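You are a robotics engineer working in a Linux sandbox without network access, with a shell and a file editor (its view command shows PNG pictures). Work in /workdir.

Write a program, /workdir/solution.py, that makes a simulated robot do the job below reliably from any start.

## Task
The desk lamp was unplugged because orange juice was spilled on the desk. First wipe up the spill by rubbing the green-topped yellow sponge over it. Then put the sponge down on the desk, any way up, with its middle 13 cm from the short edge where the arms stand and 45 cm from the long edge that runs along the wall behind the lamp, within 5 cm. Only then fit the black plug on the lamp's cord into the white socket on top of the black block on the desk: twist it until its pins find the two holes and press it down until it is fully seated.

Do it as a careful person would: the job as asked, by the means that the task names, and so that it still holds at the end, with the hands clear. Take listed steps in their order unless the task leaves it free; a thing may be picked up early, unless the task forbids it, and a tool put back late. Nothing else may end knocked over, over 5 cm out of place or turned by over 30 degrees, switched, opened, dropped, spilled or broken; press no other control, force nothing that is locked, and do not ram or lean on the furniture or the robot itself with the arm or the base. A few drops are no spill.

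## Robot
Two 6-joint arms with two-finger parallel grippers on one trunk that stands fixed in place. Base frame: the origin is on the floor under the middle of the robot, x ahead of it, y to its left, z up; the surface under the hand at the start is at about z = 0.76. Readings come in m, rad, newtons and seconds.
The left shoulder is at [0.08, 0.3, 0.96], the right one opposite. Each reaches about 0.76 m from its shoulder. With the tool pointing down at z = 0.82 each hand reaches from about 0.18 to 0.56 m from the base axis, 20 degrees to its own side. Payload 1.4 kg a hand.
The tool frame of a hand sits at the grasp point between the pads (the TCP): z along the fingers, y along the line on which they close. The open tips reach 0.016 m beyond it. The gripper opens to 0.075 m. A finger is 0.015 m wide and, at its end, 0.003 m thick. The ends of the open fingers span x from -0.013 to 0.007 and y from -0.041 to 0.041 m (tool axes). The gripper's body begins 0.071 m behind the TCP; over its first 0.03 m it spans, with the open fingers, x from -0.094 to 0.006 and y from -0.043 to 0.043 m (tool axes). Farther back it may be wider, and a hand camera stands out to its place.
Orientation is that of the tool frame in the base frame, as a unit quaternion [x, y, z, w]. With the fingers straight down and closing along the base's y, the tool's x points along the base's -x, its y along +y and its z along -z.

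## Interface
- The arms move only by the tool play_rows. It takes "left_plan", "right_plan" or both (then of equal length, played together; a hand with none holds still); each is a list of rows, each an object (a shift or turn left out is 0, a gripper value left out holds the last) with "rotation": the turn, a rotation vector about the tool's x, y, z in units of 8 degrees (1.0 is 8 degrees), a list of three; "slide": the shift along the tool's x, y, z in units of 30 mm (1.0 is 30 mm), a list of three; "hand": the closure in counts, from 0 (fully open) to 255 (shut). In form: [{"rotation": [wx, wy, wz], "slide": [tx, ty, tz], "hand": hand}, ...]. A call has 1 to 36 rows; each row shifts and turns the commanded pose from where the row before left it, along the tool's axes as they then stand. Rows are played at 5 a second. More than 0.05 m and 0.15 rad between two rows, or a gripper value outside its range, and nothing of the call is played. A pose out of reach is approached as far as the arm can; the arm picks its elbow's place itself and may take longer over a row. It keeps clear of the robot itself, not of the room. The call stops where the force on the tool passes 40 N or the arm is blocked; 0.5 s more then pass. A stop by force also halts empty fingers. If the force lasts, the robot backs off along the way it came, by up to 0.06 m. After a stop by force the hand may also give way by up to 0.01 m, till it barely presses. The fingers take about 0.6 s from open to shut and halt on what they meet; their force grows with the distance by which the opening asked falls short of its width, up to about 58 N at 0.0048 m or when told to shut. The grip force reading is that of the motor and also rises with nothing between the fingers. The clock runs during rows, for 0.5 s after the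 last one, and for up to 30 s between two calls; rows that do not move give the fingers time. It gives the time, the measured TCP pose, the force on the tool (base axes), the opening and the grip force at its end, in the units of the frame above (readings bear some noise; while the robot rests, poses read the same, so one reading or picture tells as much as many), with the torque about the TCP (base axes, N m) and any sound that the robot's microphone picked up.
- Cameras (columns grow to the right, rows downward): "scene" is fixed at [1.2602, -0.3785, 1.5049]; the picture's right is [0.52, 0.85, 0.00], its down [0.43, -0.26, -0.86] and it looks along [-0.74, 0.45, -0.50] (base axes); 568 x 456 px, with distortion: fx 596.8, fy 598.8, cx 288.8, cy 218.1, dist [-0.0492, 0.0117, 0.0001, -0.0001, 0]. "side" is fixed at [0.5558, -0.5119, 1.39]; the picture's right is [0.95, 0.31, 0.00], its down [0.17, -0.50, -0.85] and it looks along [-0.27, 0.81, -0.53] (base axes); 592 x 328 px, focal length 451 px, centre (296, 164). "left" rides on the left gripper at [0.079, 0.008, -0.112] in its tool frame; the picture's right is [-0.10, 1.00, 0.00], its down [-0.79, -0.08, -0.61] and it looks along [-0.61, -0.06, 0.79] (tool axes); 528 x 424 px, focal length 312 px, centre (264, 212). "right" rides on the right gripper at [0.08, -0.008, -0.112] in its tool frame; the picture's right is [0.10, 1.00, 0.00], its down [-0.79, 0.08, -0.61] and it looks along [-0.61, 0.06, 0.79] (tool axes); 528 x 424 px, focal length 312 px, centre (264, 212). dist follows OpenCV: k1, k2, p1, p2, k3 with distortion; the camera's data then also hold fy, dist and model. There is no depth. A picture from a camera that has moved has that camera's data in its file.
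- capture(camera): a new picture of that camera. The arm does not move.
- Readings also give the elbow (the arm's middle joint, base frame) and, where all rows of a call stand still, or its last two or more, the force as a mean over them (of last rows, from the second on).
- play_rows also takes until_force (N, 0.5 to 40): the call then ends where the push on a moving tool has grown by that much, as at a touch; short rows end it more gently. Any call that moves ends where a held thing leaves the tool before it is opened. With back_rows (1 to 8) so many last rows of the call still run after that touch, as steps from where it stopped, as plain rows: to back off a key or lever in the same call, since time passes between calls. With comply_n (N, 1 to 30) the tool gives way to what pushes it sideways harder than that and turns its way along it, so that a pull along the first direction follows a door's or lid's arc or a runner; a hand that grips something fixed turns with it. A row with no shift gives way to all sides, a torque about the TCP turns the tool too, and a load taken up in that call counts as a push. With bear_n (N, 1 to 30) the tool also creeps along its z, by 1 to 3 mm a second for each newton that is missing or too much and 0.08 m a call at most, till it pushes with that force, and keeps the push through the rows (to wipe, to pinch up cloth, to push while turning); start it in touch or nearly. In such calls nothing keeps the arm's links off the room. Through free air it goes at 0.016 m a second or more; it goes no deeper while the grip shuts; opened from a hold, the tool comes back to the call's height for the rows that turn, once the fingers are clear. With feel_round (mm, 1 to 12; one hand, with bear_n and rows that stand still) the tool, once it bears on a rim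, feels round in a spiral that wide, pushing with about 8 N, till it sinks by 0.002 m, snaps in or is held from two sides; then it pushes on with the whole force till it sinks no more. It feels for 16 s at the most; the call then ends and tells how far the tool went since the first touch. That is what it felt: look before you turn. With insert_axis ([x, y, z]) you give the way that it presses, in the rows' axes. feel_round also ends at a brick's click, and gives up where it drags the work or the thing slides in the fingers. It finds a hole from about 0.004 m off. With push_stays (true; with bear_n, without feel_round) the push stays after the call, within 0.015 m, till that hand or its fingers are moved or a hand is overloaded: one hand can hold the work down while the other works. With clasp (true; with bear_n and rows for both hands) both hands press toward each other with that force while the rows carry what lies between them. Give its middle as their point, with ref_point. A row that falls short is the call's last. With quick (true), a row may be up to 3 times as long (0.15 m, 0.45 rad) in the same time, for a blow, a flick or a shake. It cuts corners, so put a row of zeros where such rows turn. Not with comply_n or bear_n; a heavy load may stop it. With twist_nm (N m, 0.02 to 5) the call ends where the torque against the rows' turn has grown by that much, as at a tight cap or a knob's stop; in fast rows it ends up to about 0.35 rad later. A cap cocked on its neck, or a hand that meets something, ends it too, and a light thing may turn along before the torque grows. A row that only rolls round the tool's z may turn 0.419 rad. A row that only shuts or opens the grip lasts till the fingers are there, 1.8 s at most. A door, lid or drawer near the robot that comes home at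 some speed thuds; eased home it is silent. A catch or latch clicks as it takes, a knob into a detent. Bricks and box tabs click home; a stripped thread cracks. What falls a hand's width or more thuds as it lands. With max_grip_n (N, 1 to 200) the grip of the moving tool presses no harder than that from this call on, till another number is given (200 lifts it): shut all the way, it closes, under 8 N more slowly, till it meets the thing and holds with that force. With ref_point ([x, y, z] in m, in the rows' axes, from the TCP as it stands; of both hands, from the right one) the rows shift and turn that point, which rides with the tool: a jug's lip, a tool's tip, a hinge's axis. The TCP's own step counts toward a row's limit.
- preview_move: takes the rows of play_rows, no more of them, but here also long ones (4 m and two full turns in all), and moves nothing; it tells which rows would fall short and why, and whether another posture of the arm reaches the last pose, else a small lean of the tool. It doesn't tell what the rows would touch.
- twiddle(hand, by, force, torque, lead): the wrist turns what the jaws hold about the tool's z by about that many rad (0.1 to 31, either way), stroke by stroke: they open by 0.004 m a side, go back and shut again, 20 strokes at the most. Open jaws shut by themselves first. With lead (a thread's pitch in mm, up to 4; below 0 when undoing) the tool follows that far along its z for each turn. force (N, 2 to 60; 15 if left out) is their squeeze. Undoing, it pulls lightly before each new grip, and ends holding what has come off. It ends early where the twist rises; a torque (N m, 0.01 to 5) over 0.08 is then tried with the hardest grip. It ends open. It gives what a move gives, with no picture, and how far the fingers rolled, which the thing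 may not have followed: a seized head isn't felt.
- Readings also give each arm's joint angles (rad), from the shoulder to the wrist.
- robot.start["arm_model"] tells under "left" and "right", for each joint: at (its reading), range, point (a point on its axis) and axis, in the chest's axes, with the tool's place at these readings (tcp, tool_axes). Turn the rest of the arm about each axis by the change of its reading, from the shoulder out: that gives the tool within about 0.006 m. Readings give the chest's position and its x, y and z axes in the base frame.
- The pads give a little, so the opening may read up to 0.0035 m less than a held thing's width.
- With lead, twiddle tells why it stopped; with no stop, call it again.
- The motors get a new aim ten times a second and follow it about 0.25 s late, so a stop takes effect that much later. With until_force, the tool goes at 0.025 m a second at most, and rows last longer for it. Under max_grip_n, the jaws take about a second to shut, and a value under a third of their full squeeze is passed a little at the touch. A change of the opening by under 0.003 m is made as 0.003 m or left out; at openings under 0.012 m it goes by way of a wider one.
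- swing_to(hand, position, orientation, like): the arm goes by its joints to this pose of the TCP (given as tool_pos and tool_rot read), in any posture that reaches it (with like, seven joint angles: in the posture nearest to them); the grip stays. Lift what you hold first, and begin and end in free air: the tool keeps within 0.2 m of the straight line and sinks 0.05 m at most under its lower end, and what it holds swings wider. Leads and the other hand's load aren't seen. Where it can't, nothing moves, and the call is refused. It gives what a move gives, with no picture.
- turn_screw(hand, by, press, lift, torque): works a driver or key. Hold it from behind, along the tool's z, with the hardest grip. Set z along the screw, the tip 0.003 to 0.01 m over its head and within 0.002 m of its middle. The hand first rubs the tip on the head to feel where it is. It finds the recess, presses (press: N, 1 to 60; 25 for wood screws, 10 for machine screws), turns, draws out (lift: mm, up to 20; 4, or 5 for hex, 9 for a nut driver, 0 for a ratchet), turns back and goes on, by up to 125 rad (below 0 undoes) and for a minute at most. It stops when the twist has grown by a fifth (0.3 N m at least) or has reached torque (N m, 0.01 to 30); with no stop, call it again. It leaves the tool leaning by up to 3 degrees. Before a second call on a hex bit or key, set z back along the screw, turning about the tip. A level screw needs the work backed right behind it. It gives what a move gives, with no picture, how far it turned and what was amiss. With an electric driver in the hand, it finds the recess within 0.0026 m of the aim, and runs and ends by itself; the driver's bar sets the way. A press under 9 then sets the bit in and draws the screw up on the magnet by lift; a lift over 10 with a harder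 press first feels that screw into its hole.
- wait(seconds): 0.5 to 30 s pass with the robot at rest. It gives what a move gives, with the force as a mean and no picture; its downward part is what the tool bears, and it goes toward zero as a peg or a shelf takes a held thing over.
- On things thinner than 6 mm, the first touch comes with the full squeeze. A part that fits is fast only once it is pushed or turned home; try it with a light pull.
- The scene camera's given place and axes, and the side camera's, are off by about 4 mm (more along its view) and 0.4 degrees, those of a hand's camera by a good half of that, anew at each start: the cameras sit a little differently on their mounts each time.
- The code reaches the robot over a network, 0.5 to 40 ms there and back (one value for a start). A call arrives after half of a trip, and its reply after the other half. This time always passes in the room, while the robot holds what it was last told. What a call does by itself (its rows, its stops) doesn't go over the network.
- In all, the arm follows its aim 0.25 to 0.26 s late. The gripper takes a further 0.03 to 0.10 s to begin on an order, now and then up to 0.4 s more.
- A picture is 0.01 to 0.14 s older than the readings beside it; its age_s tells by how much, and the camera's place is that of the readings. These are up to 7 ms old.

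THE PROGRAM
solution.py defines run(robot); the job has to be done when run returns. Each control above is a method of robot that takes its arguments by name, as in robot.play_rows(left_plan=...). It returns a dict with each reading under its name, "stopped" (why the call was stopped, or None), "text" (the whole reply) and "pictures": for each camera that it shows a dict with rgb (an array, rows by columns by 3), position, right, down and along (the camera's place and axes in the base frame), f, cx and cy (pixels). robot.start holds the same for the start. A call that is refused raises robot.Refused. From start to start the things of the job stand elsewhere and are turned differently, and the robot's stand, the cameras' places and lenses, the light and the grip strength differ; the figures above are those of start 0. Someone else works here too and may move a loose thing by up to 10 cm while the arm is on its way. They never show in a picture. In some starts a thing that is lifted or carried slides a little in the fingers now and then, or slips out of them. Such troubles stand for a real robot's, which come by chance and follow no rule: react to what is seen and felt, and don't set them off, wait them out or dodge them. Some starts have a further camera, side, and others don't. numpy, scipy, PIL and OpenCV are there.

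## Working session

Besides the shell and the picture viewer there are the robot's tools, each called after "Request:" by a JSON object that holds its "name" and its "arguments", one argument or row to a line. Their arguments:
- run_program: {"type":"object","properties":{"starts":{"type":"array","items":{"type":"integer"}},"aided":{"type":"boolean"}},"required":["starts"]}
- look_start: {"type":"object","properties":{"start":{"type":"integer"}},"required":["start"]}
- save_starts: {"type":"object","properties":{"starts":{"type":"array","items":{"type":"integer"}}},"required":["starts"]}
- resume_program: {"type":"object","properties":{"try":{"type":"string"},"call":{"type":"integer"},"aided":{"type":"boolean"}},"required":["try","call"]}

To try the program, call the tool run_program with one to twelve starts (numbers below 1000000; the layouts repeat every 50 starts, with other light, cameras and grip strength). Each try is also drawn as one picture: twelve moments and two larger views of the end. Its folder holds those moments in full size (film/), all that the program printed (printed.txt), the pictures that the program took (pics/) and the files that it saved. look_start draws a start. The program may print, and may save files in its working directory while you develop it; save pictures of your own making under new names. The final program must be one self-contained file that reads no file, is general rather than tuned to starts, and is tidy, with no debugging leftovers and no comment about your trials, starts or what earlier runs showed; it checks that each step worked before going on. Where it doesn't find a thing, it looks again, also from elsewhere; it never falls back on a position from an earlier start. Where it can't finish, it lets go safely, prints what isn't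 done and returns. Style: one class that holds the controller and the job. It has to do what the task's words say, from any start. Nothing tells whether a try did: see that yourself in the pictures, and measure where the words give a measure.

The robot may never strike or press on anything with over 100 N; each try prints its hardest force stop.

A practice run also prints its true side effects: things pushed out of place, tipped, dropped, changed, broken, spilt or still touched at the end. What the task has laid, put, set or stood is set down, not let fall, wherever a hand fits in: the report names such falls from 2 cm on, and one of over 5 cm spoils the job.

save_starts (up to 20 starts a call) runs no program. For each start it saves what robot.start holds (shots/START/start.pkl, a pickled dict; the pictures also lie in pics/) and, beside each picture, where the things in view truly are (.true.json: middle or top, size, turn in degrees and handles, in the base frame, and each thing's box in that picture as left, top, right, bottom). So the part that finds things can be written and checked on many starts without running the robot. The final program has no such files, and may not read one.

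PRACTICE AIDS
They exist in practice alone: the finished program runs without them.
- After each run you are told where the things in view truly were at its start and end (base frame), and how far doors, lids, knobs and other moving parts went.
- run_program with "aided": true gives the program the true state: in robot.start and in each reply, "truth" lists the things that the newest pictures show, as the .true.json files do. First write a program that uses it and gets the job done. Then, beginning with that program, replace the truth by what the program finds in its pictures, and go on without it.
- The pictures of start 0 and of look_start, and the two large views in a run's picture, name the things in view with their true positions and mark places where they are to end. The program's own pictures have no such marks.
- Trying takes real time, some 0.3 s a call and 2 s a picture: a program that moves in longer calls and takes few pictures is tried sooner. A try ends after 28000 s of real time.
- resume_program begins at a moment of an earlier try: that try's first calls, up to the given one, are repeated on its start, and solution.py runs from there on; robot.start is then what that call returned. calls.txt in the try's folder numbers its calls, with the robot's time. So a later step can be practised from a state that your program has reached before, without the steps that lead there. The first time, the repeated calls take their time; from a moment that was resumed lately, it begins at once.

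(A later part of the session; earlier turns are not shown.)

```bash
cd /workdir && cat src/e_plug.py
```

```text
# ------------------------------------------------------------------------ plug
# A plug's pose is the middle of its face and its axes: x through the pins, z toward the cord.

def behind_plug(points, eye, both_ways=False):
    """Whether the plug's body lies on the line of sight to points; all in the plug's frame."""
    depths = np.arange(-0.048, 0.049 if both_ways else 0.0, 0.002)
    probes = points[..., None, :] + depths[:, None] * unit(points - eye)[..., None, :]
    radius = np.interp(probes[..., 2], *PLUG_PROFILE[1:].T, left=0.0, right=0.0)
    return (np.hypot(probes[..., 0], probes[..., 1]) < radius).any(-1)


def plug_contour(view, face, axes):
    """Points on the outline of the plug's body as a view shows it, and their outward normals."""
    eye = (view.p - face) @ axes
    edges = np.diff(PLUG_PROFILE, axis=0)
    facets = unit(edges[:, ::-1] * [-1, 1])
    around = heading(np.arange(48) * np.pi / 24 + azimuth_of(eye))
    rims = PLUG_PROFILE[1:-1, :1, None] * UP + PLUG_PROFILE[1:-1, 1:, None] * around
    slopes = facets[:, :1, None] * UP + facets[:, 1:, None] * around
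    below, above = (slopes[:-1] * (rims - eye)).sum(-1), (slopes[1:] * (rims - eye)).sum(-1)
    on = below * above < 0
    on[3:, 1::2] = False
    points, normals = [rims[on]], [unit(slopes[:-1] * abs(above)[..., None] + slopes[1:] * abs(below)[..., None])[on]]
    s = np.arange(0.0015, 0.039, 0.0024)
    radius, facet = np.interp(s, *PLUG_PROFILE[1:].T), facets[np.searchsorted(PLUG_PROFILE[:, 0], s) - 1]
    cosine = (radius + facet[:, 0] / facet[:, 1] * (s - eye[2])) / max(np.hypot(*eye[:2]), 1e-6)
    for sign in (-1, 1):
        outward = heading(azimuth_of(eye) + sign * np.arccos(np.clip(cosine, -1, 1)))
        points.append((s[:, None] * UP + radius[:, None] * outward)[abs(cosine) < 1])
        normals.append((facet[:, :1] * UP + facet[:, 1:] * outward)[abs(cosine) < 1])
    points, normals = np.vstack(points), np.vstack(normals)
    keep = ~behind_plug(points + 0.0008 * normals, eye, True)
    return face + points[keep] @ axes.T, normals[keep] @ axes.T


def glow(view):
    """A picture in which the plug is darker than the wood, its shadow and the socket's plate."""
    if not hasattr(view, "glow"):
        red, blue = view.rgb[..., 0], view.rgb[..., 2]
        view.glow = np.sqrt(blur(np.maximum(1.7 * red - 0.9 * blue, 0), 0.6) + 6)
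    return view.glow


def rest_height(axes):
    """How high the face of a plug that rests on the desk in this attitude is above it."""
    up = axes[2]
    body = PLUG_PROFILE[:, 1] * np.hypot(up[0], up[1]) - PLUG_PROFILE[:, 0] * up[2]
    return max(body.max(), (PIN_LENGTH - PIN_RADIUS) * up[2] + PIN_RADIUS + PIN_OFFSET * abs(up[0]) * (up[2] < 0.95))


def plug_candidates(views, points, allowed, count):
    """Where on a level grid a dark thing of the plug's size may be, best first."""
    cell = np.linalg.norm(points[0, 1] - points[0, 0])
    best = np.full(allowed.shape, -1.0)
    for height in (0.018, 0.034):
        dark, weight = gather(views, points + height * UP, lambda rgb: (1 - woodiness(rgb)) * ramp(rgb[..., 1], 150, 110))
        wood, _ = gather(views, points + height * UP, woodiness)
        best = np.maximum(best, mean_within(dark, weight, 0, 0.012 / cell, 0.3)
                          + 0.5 * mean_within(wood, weight, 0.03 / cell, 0.04 / cell, 0.5) - 0.5)
    return [(points[at] + 0.026 * UP, value) for at, value in peaks(np.where(allowed, best, -1.0), count, 10)]


def search_plug(views, guess, span, floor):
    """The likeliest poses in which the plug rests at this height near a guess."""
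    shifts = level_grid(np.zeros(3), span, 0.003).reshape(-1, 3)
    attitudes = [(0.0, 0.0)] + [(tilt, azimuth) for tilt in np.radians([12, 30, 48, 62, 76, 90, 104])
                                for azimuth in np.arange(0, 2 * np.pi, np.pi / (4 if tilt < 0.3 else 10))]
    found = []
    for tilt, azimuth in attitudes:
        axes = rot(UP * azimuth) @ rot([tilt, 0.0, 0.0])
        face = np.r_[(guess - PLUG_MIDDLE * axes[:, 2])[:2], floor + rest_height(axes)]
        score = np.zeros(len(shifts))
        for view in views:
            points, normals = (part[::2] for part in plug_contour(view, face, axes))
            moved = (project(view, face + shifts) - project(view, face))[:, None]
            inner, outer = project(view, points - 0.0025 * normals) + moved, project(view, points + 0.0025 * normals) + moved
            rise = np.clip(sample(glow(view), outer) - sample(glow(view), inner), -3.0, 4.0)
            rise = np.maximum(rise, -0.6 * rise * lit_before_dark(view, inner, outer))
            score += ((rise - 3.0 * sample(wood_of(view), inner)) * sample(view.clear, outer)).mean(1)
        found.append(Record(score=score.max(), face=face + shifts[score.argmax()], axes=axes, swell=0.0))
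    return sorted(found, key=lambda plug: -plug.score)[:5]


def wood_of(view):
    if not hasattr(view, "wood"):
        view.wood = woodiness(blur(view.rgb, 0.6))
    return view.wood


def lit_before_dark(view, inner, outer):
    """Whether a part of the plug catches the light and has something darker behind it."""
    return ramp(sample(glow(view), inner) - sample(glow(view), outer), 0.3, 1.0) * (1 - sample(wood_of(view), inner))


def pin_contour(view, face, axes):
    """Points on the outlines of the pins as a view shows them, and their outward normals."""
    eye = (view.p - face) @ axes
    ends = np.array([[sign * PIN_OFFSET, 0.0, PIN_RADIUS - PIN_LENGTH] for sign in (-1, 1)])[:, None]
    across = unit(np.cross(UP, ends - eye))
    angles = np.radians(np.r_[[-90] * 6, -60:61:20, [90] * 6])[:, None]
    rises = np.r_[np.linspace(0.014, 0, 6), np.zeros(7), np.linspace(0, 0.014, 6)][:, None]
    normals = (np.sin(angles) * across + np.cos(angles) * unit(np.cross(across, ends - eye))).reshape(-1, 3)
    points = (ends + rises * UP).reshape(-1, 3) + PIN_RADIUS * normals
    keep = ~behind_plug(points + 0.0012 * UP, eye, True)
    return face + points[keep] @ axes.T, normals[keep] @ axes.T


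def edge_offsets(view, points, normals, reach, shiny=False):
    """How far outward the picture's edge lies from each point of an outline, and how clear it is."""
    step = 0.0002
    offsets = np.arange(-round(reach / step) - 4, round(reach / step) + 5) * step
    pixels = project(view, points[:, None] + offsets[:, None] * normals[:, None])
    width = np.linalg.norm(points[0] - view.p) / view.focal[0]
    level = np.sqrt(sample(view.rgb, pixels) @ PIN_CONTRASTS + 30) if shiny else sample(glow(view), pixels)
    rise = gaussian_filter1d(level, (0.8 if shiny else 0.6) * width / step, axis=1, order=1) * width / step
    if shiny:
        rise = np.linalg.norm(rise, axis=-1)
    else:
        rise = np.maximum(rise, -0.7 * rise * lit_before_dark(view, pixels[:, 0], pixels[:, -1])[:, None])
    at = (np.minimum(rise, 1.5 + 0.2 * (rise - 1.5)) * np.exp(-0.5 * (offsets / reach) ** 2))[:, 4:-4].argmax(1) + 4
    each = np.arange(len(points))
    for _ in range(3):
        at = np.clip(at + np.sign(rise[each, at + 1] - rise[each, at - 1]).astype(int), 1, len(offsets) - 2)
    clear = ramp(rise[each, at], 0.15, 0.6) * (sample(view.clear, pixels).min(1) > 0.5) * (abs(offsets[at]) <= reach)
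    return offsets[at], clear


def fit_plug(views, start, spread, reaches=(0.004, 0.003, 0.002, 0.0015, 0.0012), play=0.0, expected=None, pins=False):
    """Draw the plug's outline onto the pictures' edges.

    The spread tells how far its middle, its attitude and the swell of its outline may be from what
    is expected; the play, how far each view may be off on its own.
    """
    expected = expected or start
    spread = np.r_[spread, [max(play, 1e-6)] * 3 * len(views)]
    middle, axes, swell, shifts = middle_of(start), start.axes, start.swell, np.zeros((len(views), 3))
    for reach in reaches:
        rows, offsets, weights = [], [], []
        for (k, view), shiny in product(enumerate(views), (False, True)[:1 + (pins and reach < 0.0025)]):
            face = middle - PLUG_MIDDLE * axes[:, 2] + shifts[k]
            points, normals = (pin_contour if shiny else plug_contour)(view, face, axes)
            if len(points):
                offset, clear = edge_offsets(view, points + (not shiny) * swell * normals, normals, reach, shiny)
                row = np.zeros((len(points), len(spread)))
                row[:, :3] = row[:, 7 + 3 * k:10 + 3 * k] = normals
                row[:, 3:6], row[:, 6] = np.cross(points - middle, normals), not shiny
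                rows.append(row), offsets.append(offset), weights.append(clear)
        rows, offsets, weights = np.vstack(rows), np.concatenate(offsets), np.concatenate(weights)
        off = np.r_[middle - middle_of(expected), rotvec(axes @ expected.axes.T), swell - expected.swell, shifts.ravel()]
        change = np.zeros(len(spread))
        for _ in range(4):
            trust = weights / (1 + ((offsets - rows @ change) / (0.35 * reach)) ** 2) ** 2 / 0.0006 ** 2
            change = np.linalg.solve(rows.T * trust @ rows + np.diag(spread ** -2.0), rows.T * trust @ offsets - off / spread ** 2)
        middle, axes, swell = middle + change[:3], rot(change[3:6]) @ axes, swell + change[6]
        shifts = shifts + change[7:].reshape(-1, 3)
    face, misses = middle - PLUG_MIDDLE * axes[:, 2], offsets - rows @ change
    return Record(face=face, axes=axes, swell=swell, faces=face + shifts, match=(weights * (abs(misses) < 0.0007)).mean(),
                  score=(weights * np.exp(-0.5 * (misses / 0.0003) ** 2)).sum() - 0.5 * (((off + change) / spread) ** 2).sum())


def middle_of(plug):
    return plug.face + PLUG_MIDDLE * plug.axes[:, 2]


def tips_of(plug):
    return plug.face - PIN_LENGTH * plug.axes[:, 2]


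def moved_plug(plug, shift, turn=(0.0, 0.0, 0.0)):
    """The plug, shifted and turned about its middle."""
    middle, spin = middle_of(plug), rot(turn)
    moved = {name: middle + shift + (getattr(plug, name) - middle) @ spin.T for name in ("face", "cord") if hasattr(plug, name)}
    return Record(**{**vars(plug), **moved, "axes": spin @ plug.axes})


def fit_held_plug(views, hold, rolls):
    """The plug's pose in the tool's frame, where it may have slid and turned between the pads."""
    views = [Record(**{**vars(view), "p": (view.p - view.tool[0]) @ view.tool[1], "axes": view.tool[1].T @ view.axes})
             for view in views]
    spread = [0.003, 0.002, 0.003, 0.15, 0.15, 0.15, 0.0001]
    starts = [moved_plug(hold, [x, 0.0, z], [0.0, tilt, 0.0])
              for x, z, tilt in product((0.0, -0.007, 0.007), (0.0, -0.007, 0.007), (0.0, -0.3, 0.3))]
    body = max((fit_plug(views, start, spread, expected=hold) for start in starts), key=lambda fit: fit.score)
    fits = []
    for roll in rolls:
        start, expected = (moved_plug(plug, 0.0, roll * plug.axes[:, 2]) for plug in (body, hold))
        fits.append(fit_plug(views, start, spread, (0.002, 0.0015, 0.001, 0.001), expected=expected, pins=True))
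    return max(zip(fits, rolls), key=lambda pair: pair[0].score - min(15.0 * abs(pair[1]), 7.0))[0]


def mask_plug(view, face, axes):
    """Mark the part of a picture that the plug covers."""
    covered = np.zeros(view.clear.shape, np.uint8)
    pins = pin_contour(view, face, axes)[0]
    sides = (pins - face) @ axes[:, 0] > 0
    for outline in (plug_contour(view, face, axes)[0], pins[sides], pins[~sides]):
        if len(outline):
            cv2.fillConvexPoly(covered, cv2.convexHull(np.rint(project(view, outline)).astype(np.int32)), 1)
    return Record(**{**vars(view), "clear": view.clear * (1 - cv2.dilate(covered, np.ones((7, 7), np.uint8)))})


def pin_evidence(view, face, axes, rolls):
    """For each roll of the plug about its axis: the sum of the edge strength along its pins, and how much of them shows."""
    eye = (view.p - face) @ axes
    middles = (PIN_OFFSET * heading(np.stack([rolls, rolls + np.pi], 1))[:, :, None]
               - np.linspace(0.002, PIN_LENGTH - 0.002, 11)[:, None] * UP)
    across = unit(np.cross(UP, middles - eye))
    pixels = project(view, face + (middles[..., None, :] + PIN_RADIUS * np.array([-1.6, -0.45, 0.45, 1.6])[:, None]
                                   * across[..., None, :]) @ axes.T)
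    level = np.sqrt(sample(view.rgb, pixels) + 6)
    sides = np.linalg.norm(level[..., [0, 3], :] - level[..., [1, 2], :], axis=-1)
    shown = ~behind_plug(middles + 0.0015 * UP, eye, True) & (sample(view.clear, pixels).min(-1) > 0.5)
    return (np.minimum(sides.min(-1) + 0.3 * sides.max(-1), 4.0) * shown).sum((1, 2)), shown.sum((1, 2))


def roll_plug(views, plug, favour):
    """Turn a fitted plug about its axis to where the pictures show its pins; favour rates the pins' directions."""
    rolls = np.radians(np.arange(0, 180, 2))
    total, shown = np.sum([pin_evidence(view, face, plug.axes, rolls) for view, face in zip(views, plug.faces)], 0)
    score = gaussian_filter1d(total / (shown + 10), 1.5, mode="wrap") + favour(heading(rolls) @ plug.axes.T)
    best = rolls[score.argmax()]
    plug.axes, plug.rolls = plug.axes @ rot(UP * best), np.roll(score, -score.argmax())
    plug.sure = score.max() - score[abs(wrap(rolls - best, np.pi)) > 0.45].max()
    return plug


def trace_cord(views, plug, onward):
    """Follow the first stretch of the cord from the plug's back, as points; in the end it runs onward and down."""
    step, turns = 0.007, np.arange(8) * np.pi / 4
    bends = np.vstack([[0.0, 0.0]] + [size * heading(turns + 2 * size)[:, :2] for size in (0.17, 0.4, 0.7)])
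    paths = (plug.face + (PLUG_PROFILE[-1, 0] + 0.003) * plug.axes[:, 2])[None, None]
    ways, scores = plug.axes[None, :, 2], np.zeros(1)
    for count in range(18):
        first = unit(np.cross(ways, [0.36, 0.48, 0.8]))
        ways = unit(ways[:, None] + bends[:, :1] * first[:, None] + bends[:, 1:] * np.cross(ways, first)[:, None])
        ends = paths[:, None, -1] + step * ways
        scores = (scores[:, None] - (2.0 + 0.3 * count) * (bends ** 2).sum(1) - 20.0 * (ends[..., 2] < DESK_Z)
                  + 0.8 * (count > 2) * np.minimum(ways @ onward, 0.5) - 1.5 * (count > 5) * np.maximum(ways[..., 2], 0))
        for view, face in zip(views, plug.faces):
            across = 0.0055 * unit(np.cross(ways, ends - view.p))
            pixels = project(view, ends + face - plug.face + np.array([-1, 0, 1])[:, None, None, None] * across)
            left, middle, right = sample(glow(view), pixels)
            scores += (np.clip(np.minimum(left, right) - middle, -0.5, 3.0) - 2.0 * sample(wood_of(view), pixels[1])
                       ) * sample(view.clear, pixels).min(0)
        order = np.argsort(-scores.ravel())
        order = order[np.sort(np.unique(np.rint(ends.reshape(-1, 3)[order] / 0.002), axis=0, return_index=True)[1])[:400]]
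        paths = np.concatenate([paths[order // len(bends)], ends.reshape(-1, 1, 3)[order]], 1)
        ways, scores = ways.reshape(-1, 3)[order], scores.ravel()[order]
    return paths[0, :15]


def measure_gap(view, socket, azimuth):
    """The plug that a view shows upright on the socket, with the gap under its face; None if there is none."""
    axes = rot(UP * azimuth)
    seen = track_socket(mask_plug(mask_plug(view, socket, axes), socket + PIN_LENGTH * UP, axes), socket, azimuth)
    starts = [Record(face=(seen.middle if seen else socket) + gap * UP, axes=axes, swell=-0.0003) for gap in np.arange(0, 0.021, 0.004)]
    plug = max((fit_plug([view], start, [0.0005, 0.0005, 0.01, 0.03, 0.03, 0.01, 0.0002]) for start in starts), key=lambda fit: fit.score)
    plug.gap = plug.face[2] - starts[0].face[2]
    return plug if plug.match > 0.3 else None


def plug_grasps(neck_leans, ring_leans, step):
    """Tool poses in the plug's frame that take it by the neck or by the wide ring, from all round."""
    turn, lean, neck = np.array([(turn, lean, neck) for neck, leans in ((1, neck_leans), (0, ring_leans))
                                 for lean in leans for turn in range(0, 360, step)], float).T
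    turn, lean, neck = np.radians(turn), np.radians(lean), neck > 0
    axes = leaning(turn, lean)
    height = np.where(neck, 0.0215 + 0.01 * np.cos(lean) + 0.008 * np.sin(lean), 0.008)
    return Record(p=height[:, None] * UP - axes @ PINCH_POINT, axes=axes, lean=lean, neck=neck,
                  width=np.where(neck, 0.024, 0.036), opening=np.where(neck, 0.042, 0.052))


def as_grasps(hold, grasp):
    """A measured hold as a list of one grasp."""
    return pick(Record(**{**vars(grasp), "p": -hold.face @ hold.axes, "axes": hold.axes.T}), np.newaxis)


def pick(record, index):
    return Record(**{name: np.asarray(values)[index] for name, values in vars(record).items()})


def tool_at(face, axes, grasp):
    """Where the tool is when it holds a plug that has this pose."""
    return face + grasp.p @ axes.T, axes @ grasp.axes


def cord_pinch(p, axes, cord):
    """How far the closing fingers, or the palm, would push the cord aside."""
    x, y, z = np.moveaxis((cord - p[..., None, :]) @ axes, -1, 0)
    between = np.minimum(0.006 - x, 0.695 * (x + 0.004) - 0.719 * (z - 0.016)) + 0.004
    return np.maximum(np.minimum(between, np.maximum(abs(y) - 0.009, -0.065 - z)), 0).max(-1)


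def resting_plug(spot, axes, onward):
    """The plug put down at a spot of the desk, with the likely course of its cord, which runs on in this direction."""
    face = np.r_[(spot - PLUG_MIDDLE * axes[:, 2])[:2], DESK_Z + rest_height(axes)]
    angles = np.linspace(0, np.pi / 2, 6)[:, None]
    arch = face + 0.055 * axes[:, 2] + 0.02 * (np.sin(angles) * axes[:, 2] + (1 - np.cos(angles)) * onward)
    return Record(face=face, axes=axes, cord=np.vstack([arch, arch[-1] + np.outer([0.01, 0.02, 0.03], onward)]))
```

```bash
cd /workdir && cat dev/full.py dev/devtools.py dev/rep.py dev/off.py /tmp/t12.py; cat dev/build.sh
```

```text
class Full(Dev):
    def find_plug(s):
        p=super().find_plug(); t=s.thing('lamp plug'); a=p.axes
        s.say('plug',p.face*1000,'tilt %.0f pins %.0f match %.2f sure %.2f n%d'%(np.degrees(np.arccos(min(a[2,2],1))),np.degrees(azimuth_of(a[:,0]))%180,p.match,p.sure,len(p.faces)),t and (t['centre'],t.get('yaw'),t.get('tilt'))); return p
    def plan_shift(s,*a):
        r=super().plan_shift(*a); s.say('shift %.2f'%r[0],r[2].face*1000,'tilt %.0f'%np.degrees(np.arccos(min(r[2].axes[2,2],1)))); return r
    def take_plug(s,plug,g):
        s.say('take',g.neck,'%.0f'%np.degrees(g.lean),'merit %.2f'%s.pick_merit(plug,pick(g,np.newaxis))[0]); s.note(plug=vars(plug),grasp=vars(g))
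        h=super().take_plug(plug,g); s.show('took' if h else 'MISSED'); 
        if h: s.note(hold=vars(h))
        return h
    def inspect_plug(s,hold,rolls):
        h=super().inspect_plug(hold,rolls)
        if h: s.say('inspect',(h.face-hold.face)*1000,np.degrees(rotvec(hold.axes.T@h.axes)),'%.2f'%h.match); s.note(hold={k:v for k,v in vars(h).items() if k!='view'})
        else: s.show('LOST')
        return h
    def sight(s,hold):
        r=super().sight(hold); s.show('sight off %s slip %d track %s'%((tips_of(s.plug)-s.socket)*1000,r[0] is not hold,(r[1]-s.socket)*1000 if r[1] is not s.socket else 0)); return r
    def bear(s,point,force,*a,**k):
        r=super().bear(point,force,*a,**k)
        if -force[2]>14: s.say('  press %.0f'%-force[2],s.state[s.side+'_wrist_force'])
        return r
    def lay_plug(s,*a): super().lay_plug(*a); s.show('laid')
    def plug_in_socket(s):
        p=super().plug_in_socket(); s.show('gap %s'%(p and '%.1f match %.2f'%(p.gap*1000,p.match))); return p
    def find_sponge(s,g):
        v=super().find_sponge(g); t=s.thing('sponge'); s.say('sponge',s.sponge.middle*1000,'%.0f'%np.degrees(s.sponge.yaw),t and (t['centre'],t.get('yaw'),t.get('tilt'))); return v
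    def take_sponge(s,e):
        h=super().take_sponge(e); s.show('took sponge','sponge'); return h
    def wipe(s,*a):
        r=super().wipe(*a); s.show('wiped %s'%r,'sponge'); return r
    def put_sponge_down(s,h): super().put_sponge_down(h); s.show('put goal %s'%(s.sponge_goal()*1000),'sponge')
    def look_for_juice(s,*a):
        j=super().look_for_juice(*a); s.say('juice %.1f cm2'%(len(j)*0.04),j.mean(0)*1000 if len(j) else ''); return j
    def clean_up(s):
        if not SKIP_WIPE: super().clean_up()
SKIP_WIPE=False
def run(robot):
    d=Full(robot)
    try: d.run()
    finally: d.save()

import pickle, time
np.set_printoptions(precision=1,suppress=True,linewidth=200,floatmode='fixed')
class Tap:
    """Records every reply, for offline replay."""
    def __init__(s,robot): s.robot=robot; s.start=robot.start; s.Refused=robot.Refused; s.log=[]; s.truth=robot.start.get('truth')
    def __getattr__(s,name):
        def call(**k):
            r=getattr(s.robot,name)(**k); s.log.append((name,k,r)); s.truth=r.get('truth') or s.truth
            if r.get('stopped') or 'out of reach' in r['text'] or 'heard' in r['text']:
                s.say('  !',(r.get('stopped') or '')[:70],[l[:60] for l in r['text'].split('\n') if 'reach' in l or 'heard' in l])
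            return r
        return call
    def say(s,*a):
        open('trace.txt','a').write('%3d '%len(s.log)+' '.join(str(x) for x in a)+'\n')
class Dev(LampJob):
    def __init__(s,robot): super().__init__(Tap(robot)); s.say=s.robot.say
    def show(s,tag='',what='lamp plug'):
        r=s.state; k=s.side; p,R=s.pose(); t=s.thing(what)
        s.say(tag,'p',p*1000,'az %.0f lean %.0f'%(np.degrees(azimuth_of(R[:,1]))-90,np.degrees(np.arccos(-R[2,2]))),'F',r[k+'_wrist_force'],'w',r[k+'_grip_width'],t and (t['centre'],t.get('yaw'),t.get('tilt')))
    def thing(s,n):
        for t in s.robot.truth or []:
            if t['name']==n: return t
    def note(s,**k): s.robot.log.append(('note',k,s.state))
    def save(s): pickle.dump((s.robot.start,s.robot.log,dict(joint_error=s.joint_error,camera_error=s.camera_error,socket=s.socket,desk_azimuth=s.desk_azimuth,corner=s.corner,bulky=s.bulky,sponge=s.sponge)),open('log.pkl','wb'))
def prep(d):
    V=list(d.first_views.values()); sp=sponge_candidates(V)[0][0]
    C=[c for c,_ in socket_candidates(V) if np.linalg.norm(c-sp)<0.45]
    d.choose_arm(C[0]); d.find_socket(C); d.find_sponge(sp); d.find_corner(); d.map_desk()
def resumed(robot,run,upto):
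    """Dev only: a job object with the calibration and commanded poses of an earlier run."""
    start,log,cal=pickle.load(open('/workdir/runs/%s/log.pkl'%run,'rb'))
    now=robot.start
    class R:
        def __init__(s): s.start=start; s.Refused=robot.Refused
        def __getattr__(s,n): return getattr(robot,n)
    d=Dev(R()); vars(d).update(cal); d.notes=[]; n=0
    d.side=min(SIDES,key=lambda side:np.linalg.norm(d.socket-d.shoulder(side)))
    for name,k,r in log:
        if name=='note': d.notes.append(k); continue
        n+=1
        if n>upto: break
        if name=='play_rows':
            d.state=r
            for side in SIDES:
                p,A=d.aim[side]
                for row in k.get(side+'_plan',[]):
                    p,A=p+A@np.array(row['slide'])*0.03,A@rot(np.array(row['rotation'])*np.radians(8))
                d.aim[side]=(p,A)
                if side+'_plan' in k and (r['stopped'] or 'out of reach' in r['text']): d.aim[side]=d.read_pose(side)
    d.robot.truth=now.get('truth')
    return d
import sys,glob,re
# rep.py RUN [starts...] : compact traces
run=sys.argv[1]; want=sys.argv[2:]
for r in sorted(glob.glob(f'/workdir/runs/{run}_start*'),key=lambda r:int(r.split('start')[1])):
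    n=r.split('start')[1]; L=open(r+'/trace.txt').read().split('\n') if glob.glob(r+'/trace.txt') else []
    if n in want:
        print('==',n); print('\n'.join(re.sub(r'\s+',' ',l).replace(', None','').replace('[ ','[')[:175] for l in L))
    elif not want:
        out=[]
        for l in L:
            w=l.split()
            if len(w)<2: continue
            k=w[1]
            if k=='!': out.append('snap' if 'snap' in l else 'thud' if 'thud' in l else '!reach' if 'reach' in l else '!blocked' if 'blocked' in l else '!force' if 'force' in l else '!'+l[-50:])
            elif k=='juice': out.append('J'+w[2])
            elif k=='wiped': out.append('W' if w[2]=='True' else 'wipe-lost')
            elif k=='plug': out.append('P(t%s m%s)'%(re.search(r'tilt (\S+)',l)[1],re.search(r'match (\S+)',l)[1]))
            elif k=='take': out.append('take(%s%s %s)'%('' if w[2]=='True' else 'ring',w[3],w[5]))
            elif k=='sight': out.append('s(%s%s)'%(','.join('%.0f'%float(x) for x in re.search(r'off \[(.*?)\]',l)[1].split()),' slip' if 'slip 1' in l else ''))
            elif k=='press': out.append('p'+w[2])
            elif k=='gap': out.append('gap'+w[2])
            elif k=='shift': out.append('shift'+w[2])
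            elif k=='took' and w[2]=='sponge': out.append('S')
            elif k in('MISSED','LOST','laid','put','PIVOT'): out.append(k)
        print(n,':',' '.join(out),'| calls',L[-2].split()[0] if len(L)>1 else '')
"""Offline helpers: build the class from src and wrap a fake robot."""
import pickle, glob, json, types, numpy as np, cv2, sys
def load():
    src=''.join(open(f).read() for f in sorted(glob.glob('/workdir/src/[a-y]_*.py')))
    m=types.ModuleType('sol'); exec(compile(src,'sol','exec'),m.__dict__); open('/tmp/sol.py','w').write(src); return m
class Fake:
    class Refused(Exception): pass
    def __init__(s,start): s.start=pickle.load(open(f'/workdir/shots/{start}/start.pkl','rb')) if isinstance(start,int) else start
def truth(s):
    T={}
    for c in ('scene','side','left','right'):
        try: t=json.load(open(f'/workdir/shots/{s}/pics/000_{c}.true.json'))['things']
        except OSError: continue
        for x in t: T.setdefault(x['name'],x)
    return T
def replay(S,run,side=None,upto=None):
    """A job object with the hand views of a run (no calibration yet)."""
    start,log,*cal=pickle.load(open(f'/workdir/runs/{run}/log.pkl','rb'))
    f=Fake(start); d=S.LampJob(f); d.log=log; vars(d).update(cal[0] if cal else {})
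    for i,(name,k,r) in enumerate(log[:upto]):
        if name=='capture' and k['camera'] in ('left','right'):
            d.side=k['camera']; f.capture=lambda camera,r=r:r; v=d.look(); v.truth={t['name']:t for t in r.get('truth',[])}; v.call=i+1
        elif name=='note': d.notes=getattr(d,'notes',[])+[(len(d.views),k)]
        elif name!='capture': d.state=r
    return d
def show(ims,n,sc=1,out='/tmp/m.png',gamma=1):
    ims=[cv2.resize(np.clip(255*(np.clip(i,0,255)/255.)**gamma,0,255).astype(np.uint8),None,fx=sc,fy=sc,interpolation=cv2.INTER_CUBIC if sc>1 else cv2.INTER_AREA) for i in ims]
    ims=[np.dstack([i]*3) if i.ndim==2 else i[...,::-1] for i in ims]
    H=max(i.shape[0] for i in ims); W=max(i.shape[1] for i in ims)
    ims=[cv2.copyMakeBorder(np.ascontiguousarray(i),0,H-i.shape[0],0,W-i.shape[1],0) for i in ims]
    while len(ims)%n: ims.append(np.zeros_like(ims[0]))
    cv2.imwrite(out,np.vstack([np.hstack(ims[k:k+n]) for k in range(0,len(ims),n)]))
RUNS=['021_start%d'%s for s in (0,1,2,4,7,8,9,10,12,13,18,20)]+['022_start%d'%s for s in (29,30,31,32,36,40,43,45)]
def job(S,run,marks=range(2,7)):
    """Replayed and calibrated job (calibration cached)."""
    import os
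    d=replay(S,run)
    d.n=int(run.split('start')[1]); d.T={}
    for v in d.views:
        for k,t in v.truth.items(): d.T.setdefault(k,t)
    f=f'/tmp/cal_{run}.pkl'
    if not os.path.exists(f):
        sock=np.array(d.T['desk socket']['centre']); sock[2]=S.SOCKET_Z; d.socket=sock; d.desk_azimuth=np.radians(d.T['desk socket']['yaw'])
        for i in marks:
            if d.mark_socket(d.views[i],d.socket,0.06): d.calibrate()
        pickle.dump((d.joint_error,d.camera_error,d.socket,d.desk_azimuth),open(f,'wb'))
    d.joint_error,d.camera_error,d.socket,d.desk_azimuth=pickle.load(open(f,'rb'))
    for v in d.views: d.place(v)
    return d
def true_plug(S,t,off=0):
    """Truth as (face, axes); the sign of a lying plug's tilt follows from the pins' direction table."""
    yaw,tilt=np.radians(t['yaw']),np.radians(t['tilt']); return np.array(t['centre'])+off,yaw,tilt
def draw_plug(S,v,face,axes,n=150,half=0.05,pins=True):
    c=face+0.01*axes[:,2]; x=S.project(v,c); r=half*v.focal[0]/np.linalg.norm(c-v.p)
    im=255*(S.sample(v.rgb,x-np.stack(np.meshgrid(np.linspace(-r,r,n),np.linspace(-r,r,n)),-1)).clip(0,255)/255)**0.7
    P=S.plug_contour(v,face,axes)[0]
    Q=np.array([face+axes@[k*S.PIN_OFFSET,0,-z] for k in (-1,1) for z in (0.008,0.013,0.019)])
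    for pts,col in ((P,(0,255,0)),(Q,(0,160,255))):
        for u in np.rint(((x-S.project(v,pts))/r+1)/2*(n-1)).astype(int):
            if 0<=u.min() and u.max()<n-1: im[u[1]:u[1]+1+(pts is Q),u[0]:u[0]+1+(pts is Q)]=col
    return im
def rejob(S,run):
    """A run's views, placed by the calibration that the run saved."""
    d=replay(S,run)
    for v in d.views: d.place(v)
    return d
def fit_views(S,d,views,guess):
    fits=[S.fit_plug(views,st,[0.01]*3+[0.3]*3+[0.0004],play=0.0012) for st in S.search_plug(views,np.array(guess),0.015,S.DESK_Z)]
    plug=max(fits,key=lambda f:f.match); S.roll_plug(views,plug,lambda pins:-abs(pins[:,2])); plug.cord=S.trace_cord(views,plug,d.desk_axes()[0]); return plug
def dots(S,v,pts,col=(0,255,0)):
    im=(255*(v.rgb.clip(0,255)/255)**0.7)
    for u in np.rint(S.project(v,pts)).astype(int): cv2.circle(im,(int(u[0]),int(u[1])),1,col,-1)
    return im[::-1,::-1]
import sys; sys.path.insert(0,'/workdir/dev')
from off import *
import time
S=load(); np.set_printoptions(precision=2,suppress=True,linewidth=200)
LY={12:-61,16:-51,31:-67,36:-58,37:-55,41:-66,18:98,29:129,32:145,39:90,40:150,43:111,46:92,47:127}
G=S.plug_grasps(range(25,86,5),range(25,71,5),5)
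def setup(s):
    d=S.LampJob(Fake(s)); T=truth(s); d.side='right' if s==7 else 'left'
    d.socket=np.r_[T['desk socket']['centre'][:2],S.SOCKET_Z]; d.desk_azimuth=np.radians(T['desk socket']['yaw']); ex,ey=d.desk_axes(); d.corner=np.r_[d.socket[:2],0.76]-0.33*ex+0.07*ey
    B=np.zeros((141,141),np.uint8); B[66:107,54:75]=1; d.bulky=0.005*cv2.distanceTransform(1-B,cv2.DIST_L2,3)
    d.sponge=S.Record(middle=d.sponge_goal(),yaw=0.0); t=T['lamp plug']
    A=S.rot(S.UP*np.radians(t['yaw']))
    if s in LY: A=S.rot(S.UP*np.radians(LY[s]-90))@S.rot([np.radians(t['tilt']),0,0])
    face=np.array(t['centre'])-0.0105*A[:,2]; plug=S.Record(face=face,axes=A)
    plug.cord=S.resting_plug(S.middle_of(plug),A,S.unit((d.corner+0.593*ex-0.03*ey-face)*[1,1,0])).cord
    return d,plug
def desc(d,plug): 
    a=plug.axes; return 'at %s tilt %.0f points %.0f pins %.0f'%((plug.face-d.socket)[:2],np.degrees(np.arccos(np.clip(a[2,2],-1,1))),np.degrees(S.azimuth_of(-a[:,2])),np.degrees(S.azimuth_of(a[:,0]))%180)
if __name__=='__main__':
  for s in [int(a) for a in sys.argv[1:]] or range(50):
    d,plug=setup(s)
    t0=time.process_time(); fit,flip=d.socket_merit(G); k=fit>-0.2; g=S.pick(G,k); fit=fit[k]
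    i,m=d.plan_plug(plug,g,fit)
    line=f"{s}{'L' if s in LY else ''} {m:.2f} {'' if g.neck[i] else 'ring'} {np.degrees(g.lean[i]):.0f}"
    if m<0.45:
        line='\n'+line+' r %.2f '%np.linalg.norm((d.socket-d.shoulder())[:2])+desc(d,plug)
        H,tk=d.shift_holds(plug); mm,h,pl=d.plan_shift(d.better_places(plug,g,fit),H,tk)
        line+=f" -> {mm:.2f} take {tk.max():.2f}/{d.pick_merit(plug,S.pick(h,np.newaxis))[0]:.2f} th {np.degrees(h.lean):.0f} {'' if h.neck else 'ring'} {desc(d,pl)} after {d.plan_plug(pl,g,fit)[1]:.2f} {time.process_time()-t0:.1f}s\n"
    print(line,end=' | ')
#!/bin/bash
cd /workdir; cat src/[a-y]_*.py dev/devtools.py dev/$1.py > solution.py; python3 -m py_compile solution.py
```

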